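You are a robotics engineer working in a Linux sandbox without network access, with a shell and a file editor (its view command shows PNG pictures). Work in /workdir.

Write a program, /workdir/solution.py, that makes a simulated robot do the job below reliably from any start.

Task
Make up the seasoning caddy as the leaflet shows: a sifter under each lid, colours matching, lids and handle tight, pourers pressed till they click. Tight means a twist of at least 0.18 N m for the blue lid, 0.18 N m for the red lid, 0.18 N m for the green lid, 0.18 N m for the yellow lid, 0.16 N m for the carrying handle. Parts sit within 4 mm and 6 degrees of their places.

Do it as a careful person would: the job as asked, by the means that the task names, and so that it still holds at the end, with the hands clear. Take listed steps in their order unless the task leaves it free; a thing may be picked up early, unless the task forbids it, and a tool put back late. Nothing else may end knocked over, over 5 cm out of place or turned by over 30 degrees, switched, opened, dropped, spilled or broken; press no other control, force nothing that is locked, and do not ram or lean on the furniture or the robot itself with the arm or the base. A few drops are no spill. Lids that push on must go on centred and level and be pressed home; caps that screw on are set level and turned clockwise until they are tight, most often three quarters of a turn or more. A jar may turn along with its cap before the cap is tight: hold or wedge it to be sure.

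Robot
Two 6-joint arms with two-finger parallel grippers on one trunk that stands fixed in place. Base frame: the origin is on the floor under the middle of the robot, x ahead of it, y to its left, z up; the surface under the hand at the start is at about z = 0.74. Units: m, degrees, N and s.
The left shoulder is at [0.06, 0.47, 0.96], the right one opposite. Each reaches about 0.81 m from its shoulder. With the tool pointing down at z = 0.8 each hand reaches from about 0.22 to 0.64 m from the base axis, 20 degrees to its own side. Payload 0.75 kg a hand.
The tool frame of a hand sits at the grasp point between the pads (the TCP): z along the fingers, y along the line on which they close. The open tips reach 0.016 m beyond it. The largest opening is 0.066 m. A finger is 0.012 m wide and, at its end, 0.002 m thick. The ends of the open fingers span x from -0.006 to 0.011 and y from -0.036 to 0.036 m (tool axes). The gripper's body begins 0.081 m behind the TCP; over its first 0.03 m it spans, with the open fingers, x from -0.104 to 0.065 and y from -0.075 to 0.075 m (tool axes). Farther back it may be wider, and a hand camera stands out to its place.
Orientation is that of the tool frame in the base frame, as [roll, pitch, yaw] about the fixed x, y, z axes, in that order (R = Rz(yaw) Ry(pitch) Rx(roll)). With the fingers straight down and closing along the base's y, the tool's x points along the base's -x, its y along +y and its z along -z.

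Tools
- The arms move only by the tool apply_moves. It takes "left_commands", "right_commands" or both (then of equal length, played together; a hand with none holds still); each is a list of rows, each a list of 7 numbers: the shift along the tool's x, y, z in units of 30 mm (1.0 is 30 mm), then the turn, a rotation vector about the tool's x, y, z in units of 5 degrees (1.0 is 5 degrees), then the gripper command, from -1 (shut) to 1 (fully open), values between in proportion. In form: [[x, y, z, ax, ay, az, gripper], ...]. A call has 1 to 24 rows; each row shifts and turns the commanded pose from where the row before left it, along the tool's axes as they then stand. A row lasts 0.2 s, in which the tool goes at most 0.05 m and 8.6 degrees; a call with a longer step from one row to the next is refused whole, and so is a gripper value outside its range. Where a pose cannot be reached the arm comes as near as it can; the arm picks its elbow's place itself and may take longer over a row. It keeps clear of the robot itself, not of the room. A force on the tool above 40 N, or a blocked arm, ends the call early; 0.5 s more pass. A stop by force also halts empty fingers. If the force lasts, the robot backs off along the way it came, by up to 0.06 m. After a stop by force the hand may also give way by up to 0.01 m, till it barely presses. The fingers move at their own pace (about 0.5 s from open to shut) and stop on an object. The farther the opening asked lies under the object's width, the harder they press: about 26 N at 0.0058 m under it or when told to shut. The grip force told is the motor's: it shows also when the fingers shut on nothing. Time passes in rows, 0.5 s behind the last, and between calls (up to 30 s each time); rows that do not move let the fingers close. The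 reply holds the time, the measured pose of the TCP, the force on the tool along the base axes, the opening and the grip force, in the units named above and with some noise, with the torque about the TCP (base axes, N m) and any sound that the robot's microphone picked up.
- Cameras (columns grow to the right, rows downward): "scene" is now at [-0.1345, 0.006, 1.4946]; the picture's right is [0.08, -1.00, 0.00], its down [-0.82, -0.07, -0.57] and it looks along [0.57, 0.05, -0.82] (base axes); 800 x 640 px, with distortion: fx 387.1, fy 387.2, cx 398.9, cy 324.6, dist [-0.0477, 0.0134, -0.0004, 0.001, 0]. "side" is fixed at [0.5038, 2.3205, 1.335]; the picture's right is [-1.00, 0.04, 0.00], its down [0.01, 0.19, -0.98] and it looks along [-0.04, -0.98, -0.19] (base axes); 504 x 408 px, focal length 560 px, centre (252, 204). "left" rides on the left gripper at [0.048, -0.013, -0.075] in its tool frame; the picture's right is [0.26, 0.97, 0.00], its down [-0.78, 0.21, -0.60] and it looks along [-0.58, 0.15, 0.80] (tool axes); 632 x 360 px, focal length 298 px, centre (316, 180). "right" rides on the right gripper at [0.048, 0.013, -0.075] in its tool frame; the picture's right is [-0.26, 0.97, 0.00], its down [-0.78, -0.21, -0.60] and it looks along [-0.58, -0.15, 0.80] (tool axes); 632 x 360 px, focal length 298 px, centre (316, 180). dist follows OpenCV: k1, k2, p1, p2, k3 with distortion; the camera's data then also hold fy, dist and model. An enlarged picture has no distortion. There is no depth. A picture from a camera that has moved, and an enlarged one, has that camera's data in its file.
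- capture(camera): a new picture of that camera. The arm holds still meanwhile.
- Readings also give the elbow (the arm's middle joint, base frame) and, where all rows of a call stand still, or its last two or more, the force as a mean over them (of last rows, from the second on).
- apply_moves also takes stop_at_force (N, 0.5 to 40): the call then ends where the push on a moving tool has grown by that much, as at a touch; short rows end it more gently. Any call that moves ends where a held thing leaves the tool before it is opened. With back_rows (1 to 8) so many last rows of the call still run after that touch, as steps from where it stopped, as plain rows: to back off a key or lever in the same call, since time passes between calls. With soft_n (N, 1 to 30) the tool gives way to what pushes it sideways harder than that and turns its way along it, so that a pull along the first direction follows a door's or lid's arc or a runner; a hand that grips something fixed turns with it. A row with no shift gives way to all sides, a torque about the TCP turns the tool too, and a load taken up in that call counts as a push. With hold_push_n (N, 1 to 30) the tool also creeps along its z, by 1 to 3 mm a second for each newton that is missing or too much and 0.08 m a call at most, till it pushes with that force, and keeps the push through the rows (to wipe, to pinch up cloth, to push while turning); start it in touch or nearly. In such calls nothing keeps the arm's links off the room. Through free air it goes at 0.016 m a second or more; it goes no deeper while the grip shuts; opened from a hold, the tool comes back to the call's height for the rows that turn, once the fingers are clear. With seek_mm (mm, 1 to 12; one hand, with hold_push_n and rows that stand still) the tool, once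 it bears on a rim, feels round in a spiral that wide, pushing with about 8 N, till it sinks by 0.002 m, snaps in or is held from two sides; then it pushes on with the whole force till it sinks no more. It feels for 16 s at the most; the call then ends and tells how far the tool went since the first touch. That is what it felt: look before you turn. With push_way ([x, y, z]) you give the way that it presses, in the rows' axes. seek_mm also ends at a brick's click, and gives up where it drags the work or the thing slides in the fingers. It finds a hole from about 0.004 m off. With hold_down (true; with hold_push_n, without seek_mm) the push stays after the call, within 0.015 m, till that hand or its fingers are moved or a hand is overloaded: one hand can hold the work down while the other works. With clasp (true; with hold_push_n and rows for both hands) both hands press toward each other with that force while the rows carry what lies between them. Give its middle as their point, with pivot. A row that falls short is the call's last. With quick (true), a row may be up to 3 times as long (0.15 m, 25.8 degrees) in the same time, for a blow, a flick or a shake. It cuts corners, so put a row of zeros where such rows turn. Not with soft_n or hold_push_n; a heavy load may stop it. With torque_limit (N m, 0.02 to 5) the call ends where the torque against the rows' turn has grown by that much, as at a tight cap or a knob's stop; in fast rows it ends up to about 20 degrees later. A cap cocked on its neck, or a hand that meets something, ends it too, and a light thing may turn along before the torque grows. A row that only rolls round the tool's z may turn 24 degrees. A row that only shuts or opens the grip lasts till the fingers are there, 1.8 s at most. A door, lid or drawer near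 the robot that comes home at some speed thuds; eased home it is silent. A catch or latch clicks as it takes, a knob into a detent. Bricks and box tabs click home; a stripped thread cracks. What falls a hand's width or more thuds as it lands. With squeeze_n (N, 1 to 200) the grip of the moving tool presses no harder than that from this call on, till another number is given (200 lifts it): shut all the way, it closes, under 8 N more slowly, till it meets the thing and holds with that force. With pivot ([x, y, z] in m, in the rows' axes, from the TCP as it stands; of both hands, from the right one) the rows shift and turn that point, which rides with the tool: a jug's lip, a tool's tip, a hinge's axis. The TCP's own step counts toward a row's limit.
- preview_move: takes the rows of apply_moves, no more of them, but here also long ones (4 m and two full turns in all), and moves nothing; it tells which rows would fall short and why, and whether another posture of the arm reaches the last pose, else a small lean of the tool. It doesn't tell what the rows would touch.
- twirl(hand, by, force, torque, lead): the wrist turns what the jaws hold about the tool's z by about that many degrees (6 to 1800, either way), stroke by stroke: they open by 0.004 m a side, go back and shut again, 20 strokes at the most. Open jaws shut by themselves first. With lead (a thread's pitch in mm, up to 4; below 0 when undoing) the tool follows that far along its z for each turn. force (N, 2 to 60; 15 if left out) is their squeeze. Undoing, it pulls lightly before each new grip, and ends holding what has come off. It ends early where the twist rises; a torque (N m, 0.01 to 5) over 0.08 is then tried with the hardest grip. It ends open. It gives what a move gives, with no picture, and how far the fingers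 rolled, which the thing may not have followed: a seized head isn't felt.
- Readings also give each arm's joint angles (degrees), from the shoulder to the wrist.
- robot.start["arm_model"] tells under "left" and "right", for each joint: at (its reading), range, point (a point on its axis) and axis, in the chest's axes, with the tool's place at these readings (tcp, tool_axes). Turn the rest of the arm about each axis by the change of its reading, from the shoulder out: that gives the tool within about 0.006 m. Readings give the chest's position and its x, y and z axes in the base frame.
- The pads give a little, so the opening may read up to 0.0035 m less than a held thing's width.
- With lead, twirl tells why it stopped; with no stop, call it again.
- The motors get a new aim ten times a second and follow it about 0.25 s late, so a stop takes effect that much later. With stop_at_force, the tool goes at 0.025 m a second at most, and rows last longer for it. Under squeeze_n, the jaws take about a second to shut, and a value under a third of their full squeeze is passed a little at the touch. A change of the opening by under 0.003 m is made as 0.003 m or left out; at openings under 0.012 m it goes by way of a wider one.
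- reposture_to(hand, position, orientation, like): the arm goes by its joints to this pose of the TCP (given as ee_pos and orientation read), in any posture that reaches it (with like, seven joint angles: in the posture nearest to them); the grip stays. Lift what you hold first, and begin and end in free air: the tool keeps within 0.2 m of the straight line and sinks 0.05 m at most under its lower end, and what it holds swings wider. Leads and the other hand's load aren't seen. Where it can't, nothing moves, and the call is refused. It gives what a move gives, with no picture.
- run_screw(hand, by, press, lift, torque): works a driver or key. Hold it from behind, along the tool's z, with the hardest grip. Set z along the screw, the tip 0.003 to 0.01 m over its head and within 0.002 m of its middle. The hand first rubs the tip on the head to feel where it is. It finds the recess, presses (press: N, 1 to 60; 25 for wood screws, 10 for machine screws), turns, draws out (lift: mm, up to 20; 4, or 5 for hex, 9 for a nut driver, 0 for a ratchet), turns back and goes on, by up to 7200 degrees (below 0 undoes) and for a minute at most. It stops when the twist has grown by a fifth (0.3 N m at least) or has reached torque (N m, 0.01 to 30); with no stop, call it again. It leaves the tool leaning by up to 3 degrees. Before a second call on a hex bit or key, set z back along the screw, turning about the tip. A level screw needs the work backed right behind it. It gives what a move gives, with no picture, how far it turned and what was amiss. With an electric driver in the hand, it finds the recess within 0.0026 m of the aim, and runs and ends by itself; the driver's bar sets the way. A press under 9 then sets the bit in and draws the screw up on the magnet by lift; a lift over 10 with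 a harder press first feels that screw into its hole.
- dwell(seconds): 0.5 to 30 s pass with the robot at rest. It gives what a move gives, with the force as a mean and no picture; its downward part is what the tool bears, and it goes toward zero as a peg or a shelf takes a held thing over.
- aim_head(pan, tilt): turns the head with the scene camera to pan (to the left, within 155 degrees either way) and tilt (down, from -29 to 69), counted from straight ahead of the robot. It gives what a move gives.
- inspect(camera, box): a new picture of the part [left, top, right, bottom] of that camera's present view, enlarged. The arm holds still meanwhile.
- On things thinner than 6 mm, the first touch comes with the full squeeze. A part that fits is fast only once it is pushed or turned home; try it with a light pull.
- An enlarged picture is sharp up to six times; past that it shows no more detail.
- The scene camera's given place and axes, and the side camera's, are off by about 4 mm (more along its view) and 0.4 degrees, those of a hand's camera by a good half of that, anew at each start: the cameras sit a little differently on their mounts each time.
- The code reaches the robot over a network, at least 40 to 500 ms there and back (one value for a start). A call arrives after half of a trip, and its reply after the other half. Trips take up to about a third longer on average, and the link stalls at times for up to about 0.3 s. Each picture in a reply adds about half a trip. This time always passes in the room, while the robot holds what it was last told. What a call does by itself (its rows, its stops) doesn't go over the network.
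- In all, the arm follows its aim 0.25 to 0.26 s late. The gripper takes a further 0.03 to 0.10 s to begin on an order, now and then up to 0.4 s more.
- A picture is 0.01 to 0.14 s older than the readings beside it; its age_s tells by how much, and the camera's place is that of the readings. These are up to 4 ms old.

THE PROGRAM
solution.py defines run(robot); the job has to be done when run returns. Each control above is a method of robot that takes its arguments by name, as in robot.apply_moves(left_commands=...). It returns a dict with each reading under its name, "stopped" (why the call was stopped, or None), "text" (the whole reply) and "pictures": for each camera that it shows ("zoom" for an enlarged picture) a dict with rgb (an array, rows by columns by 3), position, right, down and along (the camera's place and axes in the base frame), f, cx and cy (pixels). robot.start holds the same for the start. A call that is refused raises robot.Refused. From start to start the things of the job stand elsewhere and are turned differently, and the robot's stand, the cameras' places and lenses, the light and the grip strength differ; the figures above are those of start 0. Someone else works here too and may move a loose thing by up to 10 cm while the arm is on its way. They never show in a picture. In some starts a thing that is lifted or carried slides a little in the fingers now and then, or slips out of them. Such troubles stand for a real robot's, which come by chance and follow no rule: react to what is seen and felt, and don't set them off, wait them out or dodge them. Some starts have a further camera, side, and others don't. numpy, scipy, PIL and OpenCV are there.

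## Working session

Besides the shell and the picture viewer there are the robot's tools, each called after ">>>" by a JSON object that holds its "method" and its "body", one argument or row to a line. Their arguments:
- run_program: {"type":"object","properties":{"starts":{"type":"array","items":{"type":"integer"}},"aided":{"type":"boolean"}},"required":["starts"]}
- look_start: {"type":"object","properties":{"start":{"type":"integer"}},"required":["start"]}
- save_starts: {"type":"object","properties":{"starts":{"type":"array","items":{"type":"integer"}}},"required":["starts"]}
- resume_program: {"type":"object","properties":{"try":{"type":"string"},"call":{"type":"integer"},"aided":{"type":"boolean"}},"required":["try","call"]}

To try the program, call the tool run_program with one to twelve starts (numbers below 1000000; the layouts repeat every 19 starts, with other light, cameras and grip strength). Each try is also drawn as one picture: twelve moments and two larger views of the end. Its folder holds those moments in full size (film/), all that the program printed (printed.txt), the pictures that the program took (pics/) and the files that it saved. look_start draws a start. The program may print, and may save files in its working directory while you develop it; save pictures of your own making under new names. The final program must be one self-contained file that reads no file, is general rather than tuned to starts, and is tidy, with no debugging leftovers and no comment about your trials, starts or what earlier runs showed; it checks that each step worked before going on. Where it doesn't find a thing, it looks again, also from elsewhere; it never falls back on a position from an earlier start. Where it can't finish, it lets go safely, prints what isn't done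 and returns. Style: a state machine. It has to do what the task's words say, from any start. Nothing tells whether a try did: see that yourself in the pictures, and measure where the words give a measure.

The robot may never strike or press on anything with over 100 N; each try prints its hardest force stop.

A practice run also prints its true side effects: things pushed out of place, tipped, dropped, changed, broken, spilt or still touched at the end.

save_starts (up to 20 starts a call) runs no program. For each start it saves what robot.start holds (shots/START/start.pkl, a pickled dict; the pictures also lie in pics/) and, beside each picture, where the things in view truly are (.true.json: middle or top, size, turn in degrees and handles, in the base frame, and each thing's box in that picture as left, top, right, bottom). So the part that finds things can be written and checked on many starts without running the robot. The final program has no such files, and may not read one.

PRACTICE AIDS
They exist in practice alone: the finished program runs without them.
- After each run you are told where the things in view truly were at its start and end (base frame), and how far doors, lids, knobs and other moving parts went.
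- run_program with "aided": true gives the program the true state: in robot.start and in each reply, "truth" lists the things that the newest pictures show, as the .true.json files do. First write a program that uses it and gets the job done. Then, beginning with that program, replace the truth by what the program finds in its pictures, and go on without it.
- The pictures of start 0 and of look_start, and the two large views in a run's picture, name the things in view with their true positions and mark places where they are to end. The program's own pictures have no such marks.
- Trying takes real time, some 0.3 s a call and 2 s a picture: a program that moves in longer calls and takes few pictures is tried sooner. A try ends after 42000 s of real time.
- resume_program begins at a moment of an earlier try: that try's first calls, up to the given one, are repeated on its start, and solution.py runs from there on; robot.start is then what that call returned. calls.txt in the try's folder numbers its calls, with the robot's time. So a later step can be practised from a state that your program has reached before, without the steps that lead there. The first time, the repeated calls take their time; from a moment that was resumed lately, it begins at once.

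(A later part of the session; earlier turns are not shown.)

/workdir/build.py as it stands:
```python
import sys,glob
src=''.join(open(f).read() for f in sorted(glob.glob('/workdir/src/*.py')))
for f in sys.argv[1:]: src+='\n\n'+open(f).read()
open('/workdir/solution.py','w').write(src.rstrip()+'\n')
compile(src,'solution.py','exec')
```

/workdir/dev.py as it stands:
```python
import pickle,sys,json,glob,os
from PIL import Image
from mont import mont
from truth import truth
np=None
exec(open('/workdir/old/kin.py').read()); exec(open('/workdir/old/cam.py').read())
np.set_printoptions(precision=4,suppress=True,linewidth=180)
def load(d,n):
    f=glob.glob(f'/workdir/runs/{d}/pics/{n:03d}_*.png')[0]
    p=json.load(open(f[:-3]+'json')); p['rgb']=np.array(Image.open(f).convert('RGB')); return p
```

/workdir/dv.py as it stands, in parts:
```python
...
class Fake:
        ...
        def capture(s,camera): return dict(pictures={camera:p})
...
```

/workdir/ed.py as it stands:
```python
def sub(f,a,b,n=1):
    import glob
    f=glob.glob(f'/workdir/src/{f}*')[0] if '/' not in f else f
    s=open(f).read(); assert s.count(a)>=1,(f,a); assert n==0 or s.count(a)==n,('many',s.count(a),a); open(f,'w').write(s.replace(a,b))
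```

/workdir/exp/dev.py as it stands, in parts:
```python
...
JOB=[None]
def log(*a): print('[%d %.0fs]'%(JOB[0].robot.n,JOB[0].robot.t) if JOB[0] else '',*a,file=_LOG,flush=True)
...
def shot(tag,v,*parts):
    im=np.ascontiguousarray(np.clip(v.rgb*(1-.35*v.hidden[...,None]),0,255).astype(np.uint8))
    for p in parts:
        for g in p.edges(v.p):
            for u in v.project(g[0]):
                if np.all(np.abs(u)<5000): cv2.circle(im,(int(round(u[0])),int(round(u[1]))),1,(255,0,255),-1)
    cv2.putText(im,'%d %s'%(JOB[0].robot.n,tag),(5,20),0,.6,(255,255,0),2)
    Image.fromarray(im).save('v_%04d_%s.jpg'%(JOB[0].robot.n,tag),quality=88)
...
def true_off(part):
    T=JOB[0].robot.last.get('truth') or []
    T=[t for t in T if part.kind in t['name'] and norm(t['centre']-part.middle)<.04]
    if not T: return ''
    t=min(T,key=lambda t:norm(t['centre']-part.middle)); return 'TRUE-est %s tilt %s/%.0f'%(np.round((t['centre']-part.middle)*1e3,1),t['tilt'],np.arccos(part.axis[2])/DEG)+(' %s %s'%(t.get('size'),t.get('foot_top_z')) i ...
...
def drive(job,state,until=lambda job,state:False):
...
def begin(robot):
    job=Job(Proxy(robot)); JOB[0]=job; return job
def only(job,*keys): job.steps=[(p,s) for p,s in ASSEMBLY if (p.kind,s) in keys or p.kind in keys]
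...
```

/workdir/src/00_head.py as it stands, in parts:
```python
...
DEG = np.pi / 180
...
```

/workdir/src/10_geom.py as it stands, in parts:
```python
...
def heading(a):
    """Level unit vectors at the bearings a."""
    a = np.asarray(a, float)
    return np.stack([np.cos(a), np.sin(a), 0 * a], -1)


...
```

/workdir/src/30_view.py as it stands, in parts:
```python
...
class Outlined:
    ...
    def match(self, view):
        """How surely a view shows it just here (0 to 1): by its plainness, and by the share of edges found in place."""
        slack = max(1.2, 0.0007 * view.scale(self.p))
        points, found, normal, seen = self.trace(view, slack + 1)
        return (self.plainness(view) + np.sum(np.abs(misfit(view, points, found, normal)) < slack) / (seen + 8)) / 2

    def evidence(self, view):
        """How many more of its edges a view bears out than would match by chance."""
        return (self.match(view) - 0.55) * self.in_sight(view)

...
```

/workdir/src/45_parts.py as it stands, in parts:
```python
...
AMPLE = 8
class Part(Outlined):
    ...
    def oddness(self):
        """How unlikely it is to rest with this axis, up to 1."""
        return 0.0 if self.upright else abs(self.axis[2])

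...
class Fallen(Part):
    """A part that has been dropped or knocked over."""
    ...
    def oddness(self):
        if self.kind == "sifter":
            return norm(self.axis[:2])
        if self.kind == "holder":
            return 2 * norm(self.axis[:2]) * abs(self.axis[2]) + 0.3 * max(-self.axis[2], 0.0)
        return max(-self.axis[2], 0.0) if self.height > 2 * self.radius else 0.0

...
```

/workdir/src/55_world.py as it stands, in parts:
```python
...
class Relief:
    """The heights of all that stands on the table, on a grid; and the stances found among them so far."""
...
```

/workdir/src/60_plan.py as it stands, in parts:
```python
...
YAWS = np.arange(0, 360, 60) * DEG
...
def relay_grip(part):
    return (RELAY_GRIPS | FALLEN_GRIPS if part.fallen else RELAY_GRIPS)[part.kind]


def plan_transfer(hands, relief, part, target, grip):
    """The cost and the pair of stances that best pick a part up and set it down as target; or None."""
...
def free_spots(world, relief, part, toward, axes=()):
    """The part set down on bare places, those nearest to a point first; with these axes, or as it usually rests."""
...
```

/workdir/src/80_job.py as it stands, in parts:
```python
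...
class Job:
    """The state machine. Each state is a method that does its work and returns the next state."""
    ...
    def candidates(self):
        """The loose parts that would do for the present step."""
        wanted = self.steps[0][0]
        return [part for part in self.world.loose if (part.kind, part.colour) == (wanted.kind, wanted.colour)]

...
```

```bash
cd /workdir && cat exp/dev.py | head -150; cat rp.py; ls runs/078_start117 | head -80 | tr '\n' ' '; cat runs/078_start117/printed.txt
```

```text
import pickle, time, sys, types, os, glob
from PIL import Image
np.set_printoptions(precision=2,suppress=True,linewidth=200)
class Proxy:
    def __init__(s,robot): s.attach(robot); s.n=0; s.start=dict(robot.start); s.t=0
    def attach(s,robot): s.__dict__['robot']=robot; s.Refused=robot.Refused
    def __getstate__(s): return dict(n=s.n,t=s.t,start={k:v for k,v in s.start.items() if k!='pictures'})
    def __setstate__(s,d): s.__dict__.update(d)
    def __getattr__(s,name):
        f=getattr(s.__dict__['robot'],name)
        def call(**k):
            s.n+=1; r=f(**k); s.last=r; s.t=r.get('t',s.t)
            odd=[l for l in r['text'].split('\n') if l and not l.startswith(('left','right','t:','chest','head','truth','mean','stops so far'))] if name in('apply_moves','dwell') else []
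            if odd: log('TEXT',str(odd)[:300])
            return r
        return call
def _register():
    m=types.ModuleType(__name__); m.__dict__.update(globals()); sys.modules[__name__]=m
_LOG=open('dev.log','a') if 'runs' in os.getcwd() else sys.stdout
JOB=[None]
def log(*a): print('[%d %.0fs]'%(JOB[0].robot.n,JOB[0].robot.t) if JOB[0] else '',*a,file=_LOG,flush=True)
def checkpoint(job,name=''):
    _register(); keep=[h.sightings for h in job.hands]
    for h in job.hands: h.sightings=[]
    ov=job.__dict__.get('overview'); job.overview=None; wide=job.eye.wide; job.eye.wide=copy.copy(wide or job); job.eye.wide.rgb=job.eye.wide.hidden=job.eye.wide.raw=None; pickle.dump(job,open(f'ck_{job.robot.n}.pkl','wb')); job.eye.wide=wide; job.overview=ov; log('checkpoint',name,'%dMB'%(__import__('resource').getrusage(0).ru_maxrss//1024))
    for h,k in zip(job.hands,keep): h.sightings=k
def restore(robot,run,n):
    _register(); job=pickle.load(open(glob.glob(f'/workdir/runs/{run}*/ck_{n}.pkl')[0],'rb')); job.robot.attach(robot); JOB[0]=job
    job.__dict__.setdefault('done',{(p.kind,s) for p,s in ASSEMBLY[:len(ASSEMBLY)-len(job.steps)]}); job.__dict__.setdefault('reviews',Counter()); job.__dict__.setdefault('shaken',False); job.world.__dict__.setdefault('doubtful',[])
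    return job
def dump(name,obj):
    _register(); pickle.dump(obj,open(name+'.pkl','wb'))
def truth_now(job,*names):
    T=job.robot.capture(camera='scene').get('truth') or []
    for t in T:
        if any(n in t['name'] for n in names): log('   truth',t['name'],t['centre'],t['yaw'],t['tilt'])
def shot(tag,v,*parts):
    im=np.ascontiguousarray(np.clip(v.rgb*(1-.35*v.hidden[...,None]),0,255).astype(np.uint8))
    for p in parts:
        for g in p.edges(v.p):
            for u in v.project(g[0]):
                if np.all(np.abs(u)<5000): cv2.circle(im,(int(round(u[0])),int(round(u[1]))),1,(255,0,255),-1)
    cv2.putText(im,'%d %s'%(JOB[0].robot.n,tag),(5,20),0,.6,(255,255,0),2)
    Image.fromarray(im).save('v_%04d_%s.jpg'%(JOB[0].robot.n,tag),quality=88)
def keep(tag,v,**k):
    v2=copy.copy(v); gain=v.rgb.reshape(-1,3).sum(0)/v.raw.reshape(-1,3).sum(0); v2.rgb=None; v2.hidden=np.packbits(v.hidden>0); v2.raw=cv2.imencode('.png',v.raw)[1]
    dump('k_%04d_%s'%(JOB[0].robot.n,tag),dict(view=v2,gain=gain,**k))
def _wrap(owner,name,after):
    if 'runs' not in os.getcwd(): return
    f=owner[name] if isinstance(owner,dict) else getattr(owner,name)
    def g(*a,**k):
        before=after(None,*a,pre=True)
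        try: r=f(*a,**k)
        except Trouble as e: after(e,*a,pre=before); raise
        after(r,*a,pre=before); return r
    g.__name__=name
    if isinstance(owner,dict): owner[name]=g
    else: setattr(owner,name,g)
NAMES={'jar':dict(blue='salt',red='chilli',green='pepper',yellow='cumin'),'cruet':dict(black='soy',orange='vinegar')}
def true_off(part):
    T=JOB[0].robot.last.get('truth') or []
    T=[t for t in T if part.kind in t['name'] and norm(t['centre']-part.middle)<.04]
    if not T: return ''
    t=min(T,key=lambda t:norm(t['centre']-part.middle)); return 'TRUE-est %s tilt %s/%.0f'%(np.round((t['centre']-part.middle)*1e3,1),t['tilt'],np.arccos(part.axis[2])/DEG)+(' %s %s'%(t.get('size'),t.get('foot_top_z')) if part.kind=='handle' else '')
def _see_load(r,h,v,pre):
    if pre is True:
        if 'runs' in os.getcwd(): keep('load',v,held=h.held,pose=h.pose(),grasp=h.grasp,width=h.width)
        return h.held
    log('  load',h.held,'shift',(h.held.p-pre.p)*1e3,'axis',(h.held.axis-pre.axis)/DEG,'clar %.2f'%h.carried().clarity(v),'w %.1f'%(h.width*1e3),'ang %.0f'%(h.grasp.angle/DEG),true_off(h.carried()),'' if r is True else r); shot('load',v,h.carried())
def _refind(r,w,v,part,*a,pre):
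    if pre is True: return 0
    if v.size[0]==632:
        log('  refind',part,*((((r.middle-part.middle)*1e3),'turn %.0f'%(angle_between(r.axis,part.axis)/DEG),'plain %.2f'%r.plainness(v.without(w.before(r,v.p))),true_off(r)) if r else ('NONE',))); shot('refind',v,r or part)
    elif r is None: log('  scene lost',part,part.p)
def _follow(r,w,v,*a,pre):
    if pre is True: return w.caddy
    d=(w.caddy.state-pre.state)*[1e3,1e3,1/DEG]
    if not r or np.abs(d).max()>1 or v.size[0]!=632: log('  caddy','hand' if v.size[0]==632 else 'scene',r,d,w.caddy.state*[1e3,1e3,1/DEG])
    if not r: shot('nocaddy',v.without([*w.parts(),*(a[0] if a else [])]),w.caddy)
LASTVIEW=[None]
_look0=Hand.look
def _look(h): LASTVIEW[0]=_look0(h); return LASTVIEW[0]
Hand.look=_look
def _seated(r,job,st,pre):
    if pre is True: return 0
    part=job.target(); v=LASTVIEW[0]; ok=isinstance(r,Part)
    log('  seated',part,st.hand.name[0]+'%.0f'%(st.grasp.angle/DEG),*(((r.p-part.p)*1e3,r.axis[:2]/DEG,'plain %.2f'%r.plainness(v.without(job.world.before(r,v.p))),true_off(r)) if ok else (r,))); shot('seated',v,r if ok else part)
def _move(r,h,p,*a,pre):
    if pre is True: return 0
    if VERBOSE: log('    move',h.name,'err',(h.pose()[0]-p)*1e3,'F',h.force,('foot z %.1f'%((h.carried().p[2]-TOP+WELL_DEPTH)*1e3)) if h.held else '')
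VERBOSE=True
_wrap(Hand,'see_load',_see_load); _wrap(globals(),'refind',_refind); _wrap(globals(),'follow_caddy',_follow); _wrap(Job,'see_seated',_seated); _wrap(Hand,'move',_move)
def _work(r,job,h,pre):
    site=job.steps[0][1]; st=job.world.stack(site)
    if pre is True: return st[0].into(job.world.caddy.p,job.world.caddy.R).p if st else 0
    T=job.robot.last.get('truth') or []; w=job.world; load=h.held and h.carried()
    near=lambda p:[np.array(t['centre']) for t in T if p.kind in t['name'] and norm(t['centre']-p.middle)<.03]
    msg='stack moved %s'%np.round((st[0].into(w.caddy.p,w.caddy.R).p-pre)[:2]*1e3,1) if st else ''
    cad=[t for t in T if 'caddy' in t['name'] and 'handle' not in t['name']]
    if load and near(load):
        if st and near(st[0]): base=near(st[0])[0]-st[0].middle
        elif cad and not st:
            yaw=w.caddy.yaw+wrap(2*(cad[0]['yaw']*DEG-w.caddy.yaw))/2; base=Caddy(*cad[0]['centre'][:2],yaw).site(site,0)-w.caddy.site(site,0)
        else: base=None
        if base is not None:
            e=(near(load)[0]-load.middle-base)*1e3; R=h.pose()[1]; y=unit(R[:,1]*[1,1,0]); msg+=' REL %s %s %.1f %.1f'%(load.kind,h.name[0],e@np.cross(y,UP),e@y)
    if msg: log('     ',msg)
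_wrap(Job,'see_work',_work)
def drive(job,state,until=lambda job,state:False):
    while state and not until(job,state):
        name=state.__name__
        if name in('fetch','place','screw','press','tighten','recover','finish','relay','search'): checkpoint(job,name+' '+job.doing())
        t0=time.process_time()
        try: state=state()
        except (Trouble,job.robot.Refused) as trouble:
            log('TROUBLE',name,job.doing(),trouble); print(f'{job.doing()}: {trouble}'); state=job.recover
    return state
def begin(robot):
    job=Job(Proxy(robot)); JOB[0]=job; return job
def only(job,*keys): job.steps=[(p,s) for p,s in ASSEMBLY if (p.kind,s) in keys or p.kind in keys]
_follow0=Arm.follow
def _follow_logged(self,qs,force=(0,0,0),free=True):
    q0,aim0,play=self.q.copy(),self.aim.copy(),self.play.copy()
    r=_follow0(self,qs,force,free)
    if 'runs' in os.getcwd():
        with open('follow.pkl','ab') as f: pickle.dump(dict(n=self.robot.n,hand=self.name,q0=q0,aim0=aim0,play=play,qs=np.array(qs),q=self.q,aim=self.aim,free=free,force=force,held=self.held and self.held.kind,F=self.force,T=self.torque,stop=r),f)
    return r
Arm.follow=_follow_logged

def _stack(r,w,v,site,pre):
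    if pre is True: return 0
    if not r or r[0].axis[2]<.99: log('  STACK',site,r and (r[-1].middle*1e3,r[-1].axis)); shot('stack',v,(r or w.stack(site))[-1])
if 'see_stack' in globals(): _wrap(globals(),'see_stack',_stack)
"""python3 rp.py RUN [last call]: replays a plain run from its pictures; writes dev.log, ck_*, k_*, v_* into the run's folder"""
import sys,os,glob,json,pickle,types
run=sys.argv[1]; d='/workdir/runs/'+run; os.chdir(d); stop=int(sys.argv[2]) if len(sys.argv)>2 else 1e9
for f in glob.glob('dev.log')+glob.glob('ck_*')+glob.glob('k_*')+glob.glob('v_*'): os.remove(f)
g={'__name__':'<run_path>'}
exec(compile(open('solution.py').read(),'solution.py','exec'),g); exec(compile(open('/workdir/exp/dev.py').read(),'dev.py','exec'),g)
g.update(RUN=run,STOP=stop,json=json)
exec('''
calls=[(int(l.split()[0]),float(l.split()[1]),l.split()[3]) for l in open('calls.txt') if l.split()[0].isdigit()]
pics=[p for p in sorted(glob.glob('pics/*.png'),key=lambda f:int(os.path.basename(f).split('_')[0])) if int(os.path.basename(p).split('_')[0])]
files=dict(zip([c[0] for c in calls if c[2] in('capture','inspect')],pics))
class R:
    class Refused(Exception): pass
    start=pickle.load(open('/workdir/shots/%s/start.pkl'%RUN.split('start')[-1],'rb'))
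P=Proxy(R())
def advance(*names):
    c=next(c for c in calls if c[0]>P.n and c[2] in('capture','inspect','reposture_to'))
    if c[2] not in names:
        if 'reposture_to' in names: log('DIVERGED (extra restart)'); return
        if c[2]=='reposture_to': log('DIVERGED (missed restart)'); P.n=c[0]; return advance(*names)
        log('DIVERGED',names,c); sys.exit()
    P.n,P.t=c[:2]
    if P.n>STOP: sys.exit()
def picture(name,cam):
    advance(name); f=files[P.n]
    if cam not in f: log('DIVERGED',cam,f); sys.exit()
    p=json.load(open(f[:-3]+'json')); p['rgb']=np.array(Image.open(f).convert('RGB')); return dict(pictures={cam:p})
P.last={}; P.capture=lambda camera:picture('capture',camera); P.inspect=lambda camera,box:picture('inspect','zoom'); P.aim_head=lambda **k:None
def follow(s,qs,**k): s.q=np.array(qs[-1]) if len(qs) else s.q; s.aim=s.q+sag(s.q); s.heard_click|=bool(s.opening==.014 and np.any(k.get('force',0)))
def grip(s,o,**k): s.opening=s.width=o
def close_on(s,w,**k): s.opening=0; s.width=w-.002
def restart(s,q): advance('reposture_to'); s.q=q; s.aim=q+sag(q)
Arm.follow=follow; Arm.grip=grip; Hand.close_on=close_on; Arm.restart=restart; Hand.twist=lambda s:1.0*(s.opening==0)
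_l=Hand.look
def look(s):
    if s.opening: s.width=s.opening
    q=s.q; v=_l(s); e=(s.pose()[0]-s.pose(q)[0])*1e3
    if norm(e)>2.5: log('    (tool off its aim by',e,')')
    return v
Hand.look=look
VERBOSE=False; job=Job(P); JOB[0]=job; drive(job,job.set_up)
''',g)
calls.txt ck_126.pkl ck_128.pkl ck_152.pkl ck_154.pkl ck_177.pkl ck_180.pkl ck_205.pkl ck_208.pkl ck_232.pkl ck_235.pkl ck_261.pkl ck_264.pkl ck_291.pkl ck_294.pkl ck_316.pkl ck_357.pkl ck_402.pkl ck_405.pkl ck_423.pkl ck_462.pkl ck_505.pkl ck_507.pkl ck_526.pkl ck_590.pkl ck_635.pkl ck_638.pkl ck_658.pkl ck_72.pkl ck_721.pkl ck_74.pkl ck_766.pkl ck_768.pkl ck_97.pkl ck_99.pkl dev.log film film.png k_0082_load.pkl k_0084_load.pkl k_0088_load.pkl k_0108_load.pkl k_0110_load.pkl k_0117_load.pkl k_0137_load.pkl k_0139_load.pkl k_0143_load.pkl k_0162_load.pkl k_0164_load.pkl k_0168_load.pkl k_0190_load.pkl k_0192_load.pkl k_0196_load.pkl k_0217_load.pkl k_0219_load.pkl k_0223_load.pkl k_0244_load.pkl k_0246_load.pkl k_0252_load.pkl k_0275_load.pkl k_0277_load.pkl k_0282_load.pkl k_0304_load.pkl k_0306_load.pkl k_0312_load.pkl k_0413_load.pkl k_0415_load.pkl k_0419_load.pkl k_0515_load.pkl k_0517_load.pkl k_0522_load.pkl k_0646_load.pkl k_0648_load.pkl k_0654_load.pkl pics printed.txt solution.py v_0074_refind.jpg v_0082_load.jpg v_0084_load.jpg blue jar: done
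red jar: done
green jar: done
yellow jar: done
sifter on the blue jar: done
sifter on the red jar: done
sifter on the green jar: done
sifter on the yellow jar: done
blue lid: done
red lid: done
green lid: done
yellow lid: done
black cruet: the left hand was stopped: stopped in row 24 (left hand): the held thing left the tool; the commanded pose is now the measured one
black cruet: done
orange cruet: done
black pourer: done
orange pourer: done
holder: the left camera does not see it where it was
holder: the left camera does not see it where it was
holder: the right camera does not see it where it was
holder: the left camera does not see it where it was
holder: no hand can bring it
holder: it is nowhere to be seen
holder: two looks at it do not agree
holder: two looks at it do not agree
holder: two looks at it do not agree
holder: two looks at it do not agree
holder: two looks at it do not agree
Not done: holder, handle
```

```bash
cd /workdir && cat > tmp/e.py <<'EOF'
from ed import sub
sub('70', '''        # A rim or an edge easily passes for a fallen part that rests oddly.
        dubious = found and found.fallen and found.evidence(view) < AMPLE + 10 * found.oddness()
''', '''        # A rim or an edge easily passes for a fallen part that rests oddly, and a tray's corner for the holder.
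        dubious = found and found.fallen and (found.evidence(view) < AMPLE + 10 * found.oddness()
                                              or found.kind == "holder" and found.match(view) < 0.72)
''')
EOF
PYTHONPATH=. python3 tmp/e.py; cat exp/drops.py; cat exp/full.py; cat src/20_arm.py
```

```text
VERBOSE=False
RNG=np.random.default_rng(int(os.getcwd().split('start')[-1]) if 'runs' in os.getcwd() else 0)
DROPPED=set(); KINDS=('jar','sifter','lid','cruet','pourer','holder','handle')
def drop_on_the_way(job,share):
    hand=job.carrier(); entry=SEATS[hand.held.kind].entry
    options=stances(hand,Relief(job.world),job.target(),hand.grasp,0.03)
    if not options: return
    stance=min(options,key=lambda s:s.cost+0.2*norm(s.q-hand.q))
    q=hand.solve(*job.over_seat(hand,stance.R,entry+0.016),stance.q)
    route=q is not None and plan_route(hand,Relief(job.world),hand.q,q,hand.width,job.other(hand).points(job.other(hand).q,OPEN))
    if not route: return
    qs=[q for a,b in itertools.pairwise(route) for q in joint_steps(a,b)]
    k=int(share*len(qs)); qs=qs[:k+3]; kind=hand.held.kind
    before=[np.array(t['centre']) for t in job.robot.capture(camera='scene')['truth'] if kind in t['name']]
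    log('DROP',hand.held,'row',k,'of',len(qs),'foot',hand.carried(hand.pose(qs[min(k+1,len(qs)-1)])).p*1e3)
    hand.send([q+hand.lead(q) for q in qs],[0 if j<k else hand.width+.008 for j in range(len(qs))]); hand.grip(0.0)
    for t in job.robot.capture(camera='scene')['truth']:
        if kind in t['name'] and all(norm(t['centre']-b)>.002 for b in before): log('LANDED',t['name'],t['centre'],t['tilt'])
    raise Trouble('dropped on purpose')
_place0=Job.place
def place(job):
    if job.doing() not in DROPPED and job.steps[0][0].kind in KINDS:
        DROPPED.add(job.doing()); drop_on_the_way(job,RNG.uniform(.1,1))
    return _place0(job)
Job.place=place
def screw(job):
    part,site=job.steps[0]; return job.step_done
Job.screw=screw
def press(job): return job.step_done
Job.press=press
def give_up(job):
    part,site=job.steps[0]; log('GAVEUP',job.doing()); print('GAVE UP',job.doing())
    if any(h.held for h in job.hands): return None
    job.steps=[s for s in job.steps if s is not job.steps[0] and not(s[1]==site and part.kind in('jar','cruet'))]; job.searches,job.relays,job.shaken,job.world.doubtful=0,0,False,[]
    return job.survey
Job.give_up=give_up
def step_done(job):
    log('DONE' if any(job.steps[0] is a for a in ASSEMBLY) else 'RECHECKED',job.doing(),'failures',job.failures[job.doing()]); job.steps.pop(0); job.searches,job.relays,job.shaken,job.world.doubtful=0,0,False,[]
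    for hand in job.hands: hand.mishaps, hand.heard_click = [], False
    return job.survey
Job.step_done=step_done
_down0=Job.set_down
def set_down(job,stance,part):
    log('  set down',part,'lying' if part.fallen else 'up','ang %.0f'%(stance.grasp.angle/DEG),part.p*1e3); _down0(job,stance,part)
    job.robot.capture(camera='scene'); log('     then',true_off(part))
Job.set_down=set_down
_miss0=find_missing
def find_missing(world,view,parts,around,reach):
    n=len(world.loose); _miss0(world,view,parts,around,reach)
    for f in world.loose[n:]:
        if JOB[0].world: log('  found',type(f).__name__,f,f.middle*1e3,'match %.2f ev %.0f'%(f.match(view),f.evidence(view)),true_off(f)); f.fallen and shot('found',view,f)
def run(robot):
    sys.stdout=open(os.devnull,'w'); job=begin(robot); drive(job,job.set_up)
VERBOSE=False
_turn0=Job.turn
def _turn(self,run,cap,push,feel):
    log('  turn',run[0].hand.name,'tilt %.0f'%(run[0].grasp.angle/DEG),'x%d'%len(run),'open %.0f'%(run[0].opening*1e3),'to go %.1f'%(self.to_go(cap)*1e3),push)
    return _turn0(self,run,cap,push,feel)
Job.turn=_turn
_ease0=Hand.ease
def _ease(h):
    log('    ease Fz',h.force[2],'twists',np.array(TW)); TW.clear(); _ease0(h)
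Hand.ease=_ease
def run(robot):
    job=begin(robot); drive(job,job.set_up)
TW=[]; _twist0=Hand.twist
def _twist(h): TW.append(_twist0(h)); return TW[-1]
Hand.twist=_twist
_finish0=Job.finish
def finish(job):
    for b in ([250,250,560,500],):
        for t in job.robot.inspect(camera='scene',box=[float(v) for v in (*job.eye.wide.project(job.world.caddy.at(.12,.07,.1)),*job.eye.wide.project(job.world.caddy.at(-.13,-.07)))]).get('truth') or []: log('END',t['name'],t['centre'],t['tilt'])
    _finish0(job)
Job.finish=finish
# ---------------------------------------------------------------- arms

UPPER_ARM = np.array([0.05955, 0.0, 0.3])
FOREARM = 0.3
TOOL = 0.1996
OPEN = 0.066
# The readings hold only while the elbow stays well bent.
JOINT_LOW = np.array([-170, -100, 35, -150, -100, -171]) * DEG
JOINT_HIGH = np.array([170, 69, 165, 150, 121, 171]) * DEG
LEAST_BEND = 10 * DEG
WRIST_DOWN = np.array([0, 0, 0, 0, 1.0, 0])
STIFFNESS = np.array([70.0, 146.0, 140.0, 25.0, 35.0, 18.0])
FRICTION_PLAY = np.array([0.22, 0.70, 0.42, 0.12, 0.18, 0.35]) * DEG
STILL = np.array([0.04, 0.05, 0.08, 0.1, 0.1, 0.2]) * DEG
# Calibration: five joint offsets, shift and turn of the base, shift and turn of the camera.
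CALIBRATION_SPREAD = np.concatenate([np.array([1, 1, 5, 4, 4]) * DEG, [0.01] * 3, np.array([0.5, 0.5, 2]) * DEG,
                                     [0.003] * 3, [0.3 * DEG] * 3])


def chain(q):
    """TCP, tool axes, joint points and joint axes, from the shoulder, for the joint angles q."""
    waist = rot_z(q[0])
    upper = waist @ rot_y(q[1])
    fore = upper @ rot_y(q[2])
    elbow = upper @ UPPER_ARM
    wrist = elbow + FOREARM * fore[:, 2]
    rolled = fore @ rot_z(q[3])
    R = rolled @ rot_y(q[4]) @ rot_z(q[5])
    points = np.array([0 * elbow, 0 * elbow, elbow, wrist, wrist, wrist])
    axes = np.array([UP, waist[:, 1], waist[:, 1], fore[:, 2], rolled[:, 1], R[:, 2]])
    return wrist + TOOL * R[:, 2], R, points, axes


def inverse(p, R, near):
    """Joint angles for a pose from the shoulder, with the wrist bent and rolled as in near; None if out of reach."""
    wrist = p - TOOL * R[:, 2]
    upper, bend = norm(UPPER_ARM), np.arctan2(UPPER_ARM[0], UPPER_ARM[2])
    c = (wrist @ wrist - upper ** 2 - FOREARM ** 2) / (2 * upper * FOREARM)
    if abs(c) > 1:
        return None
    e = np.arccos(c)
    waist = bearing(wrist)
    shoulder = (np.arctan2(norm(wrist[:2]), wrist[2]) - bend
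                - np.arctan2(FOREARM * np.sin(e), upper + FOREARM * np.cos(e)))
    M = (rot_z(waist) @ rot_y(shoulder + e + bend)).T @ R
    way = 1.0 if near[4] > 0 else -1.0
    return np.array([waist, shoulder, e + bend, np.arctan2(way * M[1, 2], way * M[0, 2]),
                     way * np.arccos(np.clip(M[2, 2], -1, 1)),
                     near[5] + wrap(np.arctan2(way * M[2, 1], -way * M[2, 0]) - near[5])])


def give(q, force):
    """How far each motor's aim must lead its joint for the tool to exert this force at the TCP."""
    p, _, points, axes = chain(q)
    return np.cross(axes, p - points) @ np.asarray(force, float) / STIFFNESS


def sag(q):
    """How far each motor's aim must lead its joint to bear the arm's weight."""
    _, R, points, axes = chain(q)
    upper, fore, tool = (axes @ np.cross(v, 9.81 * UP) for v in (points[2], points[3] - points[2], R[:, 2]))
    shoulder = 0.2 * upper[1] + 0.225 * fore[1] - 0.2
    return np.array([0, shoulder, 0.2 * fore[2], 0.07 * tool[3], 0.025 * tool[4], 0]) * DEG


class Arm:
    """One arm: its calibrated kinematics, and moves that make up for its soft, rubbing joints."""

    def __init__(self, robot, name):
        self.robot, self.name = robot, name
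        self.side = 1.0 if name == "right" else -1.0
        model = robot.start["arm_model"][name]
        self.shoulder = np.array(robot.start["chest position"]) + model["point"][1]
        self.calibration = np.zeros(len(CALIBRATION_SPREAD))
        self.lens = np.array([0.0477, 0.0126 * self.side, -0.0752])
        along = unit([-0.5769, -0.1528 * self.side, 0.8024])
        right = unit(np.cross(along, -UP))
        self.lens_axes = np.stack([right, np.cross(along, right), along], 1) * [-1, -1, 1]
        self.opening = OPEN
        self.heard_click = False
        self.play = np.stack([0 * FRICTION_PLAY, FRICTION_PLAY], 1)
        self.play_spread = np.tile(np.eye(2) * (0.12 * DEG) ** 2, (6, 1, 1))
        self.read(robot.start)
        self.aim = self.q + sag(self.q)

    # -- kinematics

    def read(self, reply):
        def get(key):
            return np.array(reply[f"{self.name}_{key}"], float)

        angles = get("joint angles")[[0, 1, 3, 4, 5, 6]] * DEG * [self.side, 1, 1, self.side, 1, self.side]
        # The TCP's reading is finer than the rounded joint readings, so it sharpens them.
        p, _, points, axes = chain(angles)
        J = np.cross(axes, p - points).T
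        self.q = angles + J.T @ np.linalg.solve(J @ J.T + 0.01 * np.eye(3), get("ee_pos") - self.shoulder - p)
        self.width, self.force, self.torque = float(get("grip_width")), get("force"), get("ft_torque")
        self.heard_click |= "snap" in reply["text"]

    def pose(self, q=None, calibration=None):
        """Where the TCP truly is at the joint readings q, and its axes."""
        c = self.calibration if calibration is None else calibration
        p, R = chain((self.q if q is None else q) + np.r_[0, c[:5]])[:2]
        base = rot(c[8:11])
        return self.shoulder + c[5:8] + base @ p, base @ R

    def mount(self, calibration=None):
        """The camera's place and axes in the tool frame."""
        c = self.calibration if calibration is None else calibration
        return self.lens + c[11:14], self.lens_axes @ rot(c[14:17])

    def camera(self, q=None, calibration=None):
        p, R = self.pose(q, calibration)
        lens, axes = self.mount(calibration)
        return p + R @ lens, R @ axes

    def solve(self, p, R, near=WRIST_DOWN, margin=0.0):
        """The joint readings that put the TCP truly at this pose, the wrist as in near; or None."""
        c = self.calibration
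        base = rot(c[8:11])
        q = inverse(base.T @ (p - self.shoulder - c[5:8]), base.T @ R, near + np.r_[0, c[:5]])
        if q is None:
            return None
        q -= np.r_[0, c[:5]]
        within = np.all(q > JOINT_LOW + margin) and np.all(q < JOINT_HIGH - margin)
        return q if within and abs(q[4]) > LEAST_BEND + margin else None

    def path(self, poses, start=None):
        """Joint readings along a list of poses, or None if one is out of reach."""
        qs = [self.q if start is None else start]
        for p, R in poses:
            qs.append(self.solve(p, R, qs[-1]))
            if qs[-1] is None:
                return None
        return qs[1:]

    # -- moves

    def send(self, aims):
        """Runs the motors' aims through these joint angles, a row each. Returns why it was stopped, or None."""
        rows, ends = [], []
        last = self.aim
        for aim in aims:
            (p0, R0), (p1, R1) = chain(last)[:2], chain(aim)[:2]
            turn = max(norm(rot_vector(R0.T @ R1)), np.abs(aim - last).max() / 2)
            parts = int(max(1, np.ceil(norm(p1 - p0) / 0.045), np.ceil(turn / (8 * DEG))))
            for q in np.linspace(last, aim, parts + 1)[1:]:
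                p1, R1 = chain(q)[:2]
                rows.append([*(R0.T @ (p1 - p0) / 0.03), *(rot_vector(R0.T @ R1) / (5 * DEG)),
                             np.clip(2 * self.opening / OPEN - 1, -1, 1)])
                ends.append(q)
                p0, R0 = p1, R1
            last = aim
        for k in range(0, len(rows), 24):
            reply = self.robot.apply_moves(**{f"{self.name}_commands": np.array(rows[k:k + 24]).tolist()})
            self.read(reply)
            self.aim = ends[k:k + 24][-1]
            if reply["stopped"]:
                self.find_aim()
                return reply["stopped"]
            if "leant on" in reply["text"]:
                return "it leant on something"
        return None

    def find_aim(self):
        """Works out the motors' aims from the force reading, after a call was cut short."""
        _, _, points, axes = chain(self.q)
        torques = np.r_[np.cross(axes[:3], points[3] - points[:3]) @ self.force, axes[3:] @ self.torque]
        self.aim = self.q + sag(self.q) - torques / STIFFNESS

    def follow(self, qs, force=(0, 0, 0), free=True):
        """Moves through the joint readings qs, exerting a force, or free of any touch. Returns what send does."""
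        aims, first, last = [], self.q, self.q
            ahead = qs[min(k + 1, len(qs) - 1)] - last
            moving = np.abs(ahead) > STILL
            way = np.sign(ahead) * moving if k == 0 else np.where(moving, np.sign(ahead), way)
            aims.append(q + sag(q) + give(q, force) + self.play[:, 0] + way * self.play[:, 1])
            last = np.where(moving, q, last)
        stopped = self.send(aims)
        if free and not stopped:
            self.learn_play(way * (way * (self.q - first) > 0.12 * DEG))
        return stopped

    def learn_play(self, way):
        """Learns from the joints that have just slid how far their aims must lead: a bias, and friction."""
        self.play_spread[:, 0, 0] += (0.05 * DEG) ** 2
        for j in np.nonzero(way)[0]:
            h, spread = np.array([1.0, way[j]]), self.play_spread[j]
            surprise = (self.aim - self.q - sag(self.q))[j] - h @ self.play[j]
            gain = spread @ h / (h @ spread @ h + (0.15 * DEG) ** 2)
            self.play[j] += gain * np.clip(surprise, -0.5 * DEG, 0.5 * DEG)
            self.play_spread[j] = spread - np.outer(gain, h @ spread)

    def line(self, p, R=None, step=0.03):
        """Joint readings along a straight, eased move to this pose, or None."""
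        p0, R0 = self.pose()
        vector = np.zeros(3) if R is None else rot_vector(R @ R0.T)
        count = int(max(1, np.ceil(1.3 * norm(p - p0) / step), np.ceil(1.3 * norm(vector) / (6 * DEG))))
        return self.path([(p0 + s * (p - p0), rot(s * vector) @ R0) for s in eased(count)])

    def sparing_waist(self, q, point):
        """Joint readings that put a point of the tool where q does, but spare the waist a step too fine for it."""
        step = q[0] - self.q[0]
        if abs(step) > 0.4 * DEG:
            return q
        _, _, points, axes = chain(q)
        J = np.vstack([np.cross(axes, point - self.shoulder - points).T, 0.05 * axes.T])
        return q + step * np.r_[-1, np.linalg.lstsq(J[:, 1:], J[:, 0], rcond=None)[0]]

    def swing(self, q):
        """Goes to the joint readings q by the joints, through free air."""
        return self.follow(joint_steps(self.q, q))

    def restart(self, q):
        """Goes to q by an absolute order, after which the motors' aims are known exactly."""
        aim = q + sag(q)
        p, R = chain(aim)[:2]
        like = np.insert(aim * [self.side, 1, 1, self.side, 1, self.side], 2, 0) / DEG
        self.read(self.robot.reposture_to(
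            hand=self.name, position=(p + self.shoulder).tolist(), like=like.tolist(),
            orientation=Rotation.from_matrix(R).as_euler("xyz", degrees=True).tolist()))
        self.aim = aim

    def grip(self, opening):
        self.opening = opening
        self.send([self.aim])


def eased(count):
    """Shares of a move after each of its rows, slower at both ends."""
    s = np.linspace(0, 1, count + 1)[1:]
    return s - 0.6 * np.sin(2 * np.pi * s) / (2 * np.pi) if count > 2 else s


def joint_steps(a, b):
    """Joint readings along an eased move from a to b, a row each."""
    rows = max(norm(chain(b)[0] - chain(a)[0]) / 0.027, np.abs(b - a).max() / (5 * DEG))
    return [a + s * (b - a) for s in eased(int(np.ceil(rows)))]
```

```bash
cd /workdir && grep -n "^def \|^class " src/60_plan.py; sed -n '/^def free_spots/,/^def plan_stroke/p' src/60_plan.py
```

```text
48:def grasps(grip):
52:def grasp_point(part, grasp, R):
57:def clearance(part, stance):
62:def grasp_axes(part, grasp, spin):
67:def strain(q):
73:def crowding(relief, points, margins=(0.012, 0.008, 0.006, 0.004, 0.002), costs=(0, 0.3, 0.8, 2, 6)):
78:def finger_crowding(relief, point, points):
87:def stance_at(hand, relief, part, grasp, R, rise, near=WRIST_DOWN):
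106:def stances(hand, relief, part, grasp, rise, step=10 * DEG):
121:def awkwardness(grip, grasp):
126:def plan_pick(hands, relief, part, grip):
133:def relay_grip(part):
137:def plan_transfer(hands, relief, part, target, grip):
147:def free_spots(world, relief, part, toward, axes=()):
161:def plan_relay(world, hands, relief, part, target):
190:def sweeps(hand, relief, part, grasp, step):
203:def swept(run):
208:def plan_stroke(hands, relief, part):
218:def gap_between(a, b, opening_a, opening_b):
224:def plan_tightening(hands, relief, jar, lid):
246:def raised(hand, q, z):
254:def viewpoint(relief, stance, point, height):
272:def plan_lookouts(world, hand, aside):
288:def plan_route(hand, relief, start, end, opening, others):
319:def work_cost(world, x, y, yaw):
326:def plan_slide(world):
369:def pinch_pose(caddy, wall, flip, angle):
374:def plan_pinch(world, hands, path):
def free_spots(world, relief, part, toward, axes=()):
    """The part set down on bare places, those nearest to a point first; with these axes, or as it usually rests."""
    front = world.edge.p[0] + 0.05
    floor = world.floor(level_grid((front, -0.5), (0.6, 0.7), TABLE, 0.04).reshape(-1, 3))
    floor = floor[floor[:, 2] < TOP]
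    rooms = {z: relief.bare_room(z + 0.001) for z in (TABLE, TRAY_FLOOR)}
    for point in floor[np.argsort(norm(floor - at_height(toward, TABLE)))]:
        laid = [part.laid(point, axis) for axis in axes]
        for spot in laid or resting_poses(Part(part.kind, part.colour), point, YAWS):
            core = np.linspace(spot.p, spot.at(spot.height), 8)
            if rooms[point[2]][relief.cells(core)].min() > part.radius + 0.018 and core[:, 0].min() > front - 0.001:
                yield spot


def plan_relay(world, hands, relief, part, target):
    """The cost and the stances of a transfer to a spot from which a hand can seat the part, and that spot; or None.

    A fallen part that cannot be stood up at once is first laid so that it can.
    If it is upside down, it may first have to be moved to where there is room for that.
    """
    grip = relay_grip(part)
    givers = [hand for hand in hands if plan_pick([hand], relief, part, grip)]
    stages = [((), None), (heading(YAWS), UP), ([-UP], heading(0))]
    for axes, then in stages[:1 + part.fallen + (part.axis[2] < -0.7)]:
        options = []
        for giver in givers:
            toward = np.array([0.38, (giver.shoulder[1] + target.p[1]) / 2])
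            for spot in itertools.islice(free_spots(world, relief, part, toward, axes), 30):
                first = plan_transfer([giver], relief, part, spot, grip)
                if then is None:
                    second = first and plan_transfer(hands, relief, spot, target, GRIPS[part.kind])
                else:
                    further = spot.laid(world.floor(spot.mark), then)
                    second = first and plan_transfer([giver], relief, spot, further, grip)
                if second:
                    # Off the trays, there is no rim to stop a laid part from rolling away.
                    may_roll = spot.fallen and world.floor(spot.mark)[2] < TRAY_FLOOR
                    options.append((first[0] + second[0] + 3 * norm(spot.p - part.p) + 4 * may_roll, *first[1:], spot))
        if options:
            return min(options, key=lambda option: option[0])
    return None


def sweeps(hand, relief, part, grasp, step):
    """Runs of stances in which a hand turns an upright part clockwise, by a step from each to the next."""
    runs = []
    for spin in np.arange(0, -4 * np.pi, -step):
        last = runs[-1][-1].q if runs and runs[-1] else WRIST_DOWN
        stance = stance_at(hand, relief, part, grasp, grasp_axes(part, grasp, spin), 0.025, last)
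        if stance and runs and (not runs[-1] or np.abs(stance.q - last).max() < 3 * step):
            runs[-1].append(stance)
        else:
            runs.append([])
    return [run for run in runs if len(run) > 1]


def swept(run):
    """The angle through which a run of stances turns."""
    return sum(norm(rot_vector(b.R @ a.R.T)) for a, b in itertools.pairwise(run))


def plan_stroke(hands, relief, part):
```

```bash
cd /workdir && sed -n 1,146p src/60_plan.py; cat > exp/e40.py <<'EOF'
VERBOSE=False
RNG=np.random.default_rng(int(os.getcwd().split('start')[-1]) if 'runs' in os.getcwd() else 0)
LAID=[0]
_fetch0=Job.fetch
def fetch(job):
    if LAID[0]==0:
        LAID[0]=1
        part=job.candidates()[0]; relief=Relief(job.world,[part]); f=Fallen(part.kind,part.colour,part.p,part.axis); grip=relay_grip(f)
        spots=list(itertools.islice(free_spots(job.world,relief,f,part.p,heading(YAWS+RNG.uniform(0,1))),80))
        for k in RNG.permutation(len(spots)):
            spot=spots[k]; plan=plan_transfer(job.hands,relief,f,spot,grip)
            if plan: break
        _,pick,drop=plan
        log('LAY',spot.middle,spot.axis)
        job.pick(part,pick); job.set_down(drop,spot); job.world.loose.pop()
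        return job.survey
    return _fetch0(job)
Job.fetch=fetch
_down0=Job.set_down
def set_down(job,stance,part):
    log('  set down',part,'lying' if part.fallen else 'up','ang %.0f'%(stance.grasp.angle/DEG),part.p*1e3,part.axis); _down0(job,stance,part)
    job.robot.capture(camera='scene'); log('     then',true_off(part))
Job.set_down=set_down
_miss0=find_missing
def find_missing(world,view,parts,around,reach):
    n=len(world.loose); _miss0(world,view,parts,around,reach)
    for f in world.loose[n:]:
        if JOB[0].world: log('  found',type(f).__name__,f,f.middle*1e3,f.axis,'match %.2f ev %.0f'%(f.match(view),f.evidence(view)),true_off(f)); f.fallen and shot('found',view,f)
def run(robot):
    job=begin(robot); only(job,'holder'); drive(job,job.set_up)
EOF
python3 build.py exp/dev.py exp/e40.py
```

```text
# ---------------------------------------------------------------- planning

# How a part is gripped: at which heights along it, how far the fingertips reach past its axis there,
# and at which angles in degrees between the fingers and that axis. The best choices come first.
Grip = namedtuple("Grip", "heights overlap angles")
GRIPS = {
    "jar": Grip((0.043,), 0.008, (20, 30, 40, 10, 0)),
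    "cruet": Grip((0.062,), 0.008, (20, 30, 40, 10, 0)),
    "holder": Grip((0.045,), 0.008, (20, 30, 40, 10, 0)),
    "sifter": Grip((0.007,), 0.0035, (0, 10, 20, 30, 40, -20, -35)),
    "lid": Grip((0.014, 0.0175), 0.008, (0, 10, 20, 30, 40, -20, -35)),
    "pourer": Grip((0.016,), 0.005, (30, 45, 20, 55, 65, 75, 90, -45, -55, -65)),
    "handle": Grip((0.133,), 0.008, (-70, -60, -80, -90, -100, 0, 10)),
}
# Further grips that serve to move a part to another spot.
RELAY_GRIPS = GRIPS | {
    "pourer": GRIPS["pourer"]._replace(angles=(*GRIPS["pourer"].angles, 105, 120, -105, -120)),
    "handle": Grip((0.09, 0.11, 0.06, 0.035), 0.004, (90, 75, 105, 60, 120, -90, -75, -105, -60, -120)),
}
# A fallen part is gripped near its middle if there is room, at whatever angle lets the hand turn it up again.
ANY_ANGLE = (45, 30, 60, 15, -45, -30, -60, 75, 90, -75, 105, -105, 120, -120, 135, -135, 150, -150, 180)
FALLEN_GRIPS = {
    "jar": Grip((0.037, 0.022, 0.01), 0.006, ANY_ANGLE),
    "cruet": Grip((0.045, 0.064, 0.025), 0.006, ANY_ANGLE),
    "holder": Grip((0.033, 0.048, 0.015), 0.006, ANY_ANGLE),
    "lid": Grip((0.012,), 0.006, ANY_ANGLE),
    "sifter": Grip((0.007, 0.003), 0.002, ANY_ANGLE),
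}
JAR_HOLD = Grip((0.027, 0.024), 0.007, (50, 57, 64))
TURNS = {"lid": Grip((0.014,), 0.008, (0, 10, 20, 30)), "handle": Grip((0.134,), 0.008, (0, 10, 20))}
PRESS = Grip((0.022,), 0.0, (0, 10, 20, 30))
TIGHTEN = Grip((0.016, 0.018), 0.007, (20, 30, 40, 50))
# Walls beside the caddy's wells that the fingers can pinch: middle, direction and thickness.
Wall = namedtuple("Wall", "x y yaw width")
WALLS = [Wall(x, -0.038, 90 * DEG, 0.0236) for x in (0.0, -0.072, 0.072)] + [Wall(0.05, 0.0656, 0.0, 0.0188)]
# Where both hands reach all of the caddy: near the robot, lengthwise, its jars toward the right hand.
WORK_POSE, WORK_LEEWAY = np.array([0.38, 0.08, -8 * DEG]), np.array([0.025, 0.025, 6 * DEG])

# The bearings in which a part may be laid down.
YAWS = np.arange(0, 360, 60) * DEG

Grasp = namedtuple("Grasp", "height overlap angle")
Stance = namedtuple("Stance", "cost hand grasp p R q opening")


def grasps(grip):
    return [Grasp(height, grip.overlap, angle * DEG) for height in grip.heights for angle in grip.angles]


def grasp_point(part, grasp, R):
    """Where the TCP lies when the tool, with the axes R, grips the part so."""
    return part.at(grasp.height) - R @ [FINGER_X, 0, TIP - grasp.overlap]


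def clearance(part, stance):
    """How far a hand must rise from a stance for its fingertips to be well over the part."""
    return part.rings()[..., 2].max() + 0.018 - (stance.p + TIP * stance.R[:, 2])[2]


def grasp_axes(part, grasp, spin):
    frame = np.eye(3) if part.upright else rot_z(bearing(part.axis)) @ rot_y(np.pi / 2)
    return between(frame[:, 2], part.axis) @ frame @ hand_axes(spin, grasp.angle)


def strain(q):
    """What speaks against a posture: an arm near its stretch, and a wrist near its limits."""
    limits = np.r_[q[2] - 45 * DEG, q[4] - 22 * DEG, 112 * DEG - q[4], 70 * DEG - abs(q[3]), 140 * DEG - abs(q[5])]
    return np.maximum(-limits, 0) @ [0.15, 0.15, 0.1, 0.02, 0.02] / DEG


def crowding(relief, points, margins=(0.012, 0.008, 0.006, 0.004, 0.002), costs=(0, 0.3, 0.8, 2, 6)):
    """What speaks against having these points where they are; infinite if they touch something."""
    return next((cost for margin, cost in zip(margins, costs) if relief.clears(points, margin)), np.inf)


def finger_crowding(relief, point, points):
    """The crowding of fingers that grip at a point. Where there is no other way, they may brush a tray's rim."""
    past = relief.past_rim(point, points)
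    cost = crowding(relief, points) if past < 0 else np.inf
    if cost == np.inf and -0.006 < past < RIM / 2 and points[:, 2].min() > TRAY_FLOOR + 0.002:
        return 12 + 1000 * past + crowding(relief, np.maximum(points, (-1, -1, Tray.LEVEL + 0.002)))
    return cost


def stance_at(hand, relief, part, grasp, R, rise, near=WRIST_DOWN):
    """The stance in which a hand with the axes R grips a part and can rise straight up; None if it cannot."""
    p, R = hand.placing(part.p, R, part.axis) if hand.held else (grasp_point(part, grasp, R), R)
    q = hand.solve(p, R, near, 2 * DEG)
    top = None if q is None else hand.solve(p + rise * UP, R, q, 0.5 * DEG)
    if top is None:
        return None
    cost = strain(q) + crowding(relief, hand.body(q) - 0.005 * UP, (0.024, 0.016, 0.01), (0, 0.5, 2))
    cost += 3 * sum(alike(R, axes) for axes in hand.mishaps)
    width = width_at(part, grasp.height)
    best = (np.inf, None)
    for gap, penalty in ((0.016, 0), (0.011, 0.6), (0.007, 2)):
        if cost + penalty < best[0]:
            points = p + fingers(width + gap) @ R.T + 0.001 * UP
            best = min(best, (cost + penalty + finger_crowding(relief, part.at(grasp.height), points), width + gap),
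                       key=lambda option: option[0])
    return Stance(best[0], hand, grasp, p, R, q, best[1]) if best[1] else None


def stances(hand, relief, part, grasp, rise, step=10 * DEG):
    """The stances for a grasp all round a part, best first."""
    key, found = (hand, part, grasp, rise, step), []
    if key in relief.stances:
        return relief.stances[key]
    for spin in np.arange(0, 2 * np.pi, step):
        R = grasp_axes(part, grasp, spin)
        # Fingers that close level, or nearly, keep a lying part from rolling away.
        roll = abs(np.arcsin(R[2, 1]))
        stance = roll < 35 * DEG and (part.upright or R[2, 2] < 0) and stance_at(hand, relief, part, grasp, R, rise)
        if stance:
            found.append(stance._replace(cost=stance.cost + 4 * roll + 0.2 * abs(stance.q[5])))
    return relief.stances.setdefault(key, sorted(found, key=lambda stance: stance.cost))


def awkwardness(grip, grasp):
    """What speaks against a grasp wherever it is made: how far down it stands among the grip's choices."""
    return 0.4 * grip.angles.index(round(grasp.angle / DEG)) + 0.8 * grip.heights.index(grasp.height)


def plan_pick(hands, relief, part, grip):
    """Stances in which to take hold of a part, best first."""
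    found = [stance._replace(cost=stance.cost + awkwardness(grip, grasp))
             for hand in hands for grasp in grasps(grip) for stance in stances(hand, relief, part, grasp, 0.04)[:2]]
    return sorted(found, key=lambda stance: stance.cost)


def relay_grip(part):
    return (RELAY_GRIPS | FALLEN_GRIPS if part.fallen else RELAY_GRIPS)[part.kind]


def plan_transfer(hands, relief, part, target, grip):
    """The cost and the pair of stances that best pick a part up and set it down as target; or None."""
    best = (np.inf, None, None)
    for pick in plan_pick(hands, relief, part, grip):
        for place in stances(pick.hand, relief, target, pick.grasp, 0.035)[:4] if pick.cost < best[0] else []:
            cost = pick.cost + place.cost + 0.2 * norm(place.q - pick.q)
            best = min(best, (cost, pick, place), key=lambda option: option[0])
    return best if best[1] else None
```

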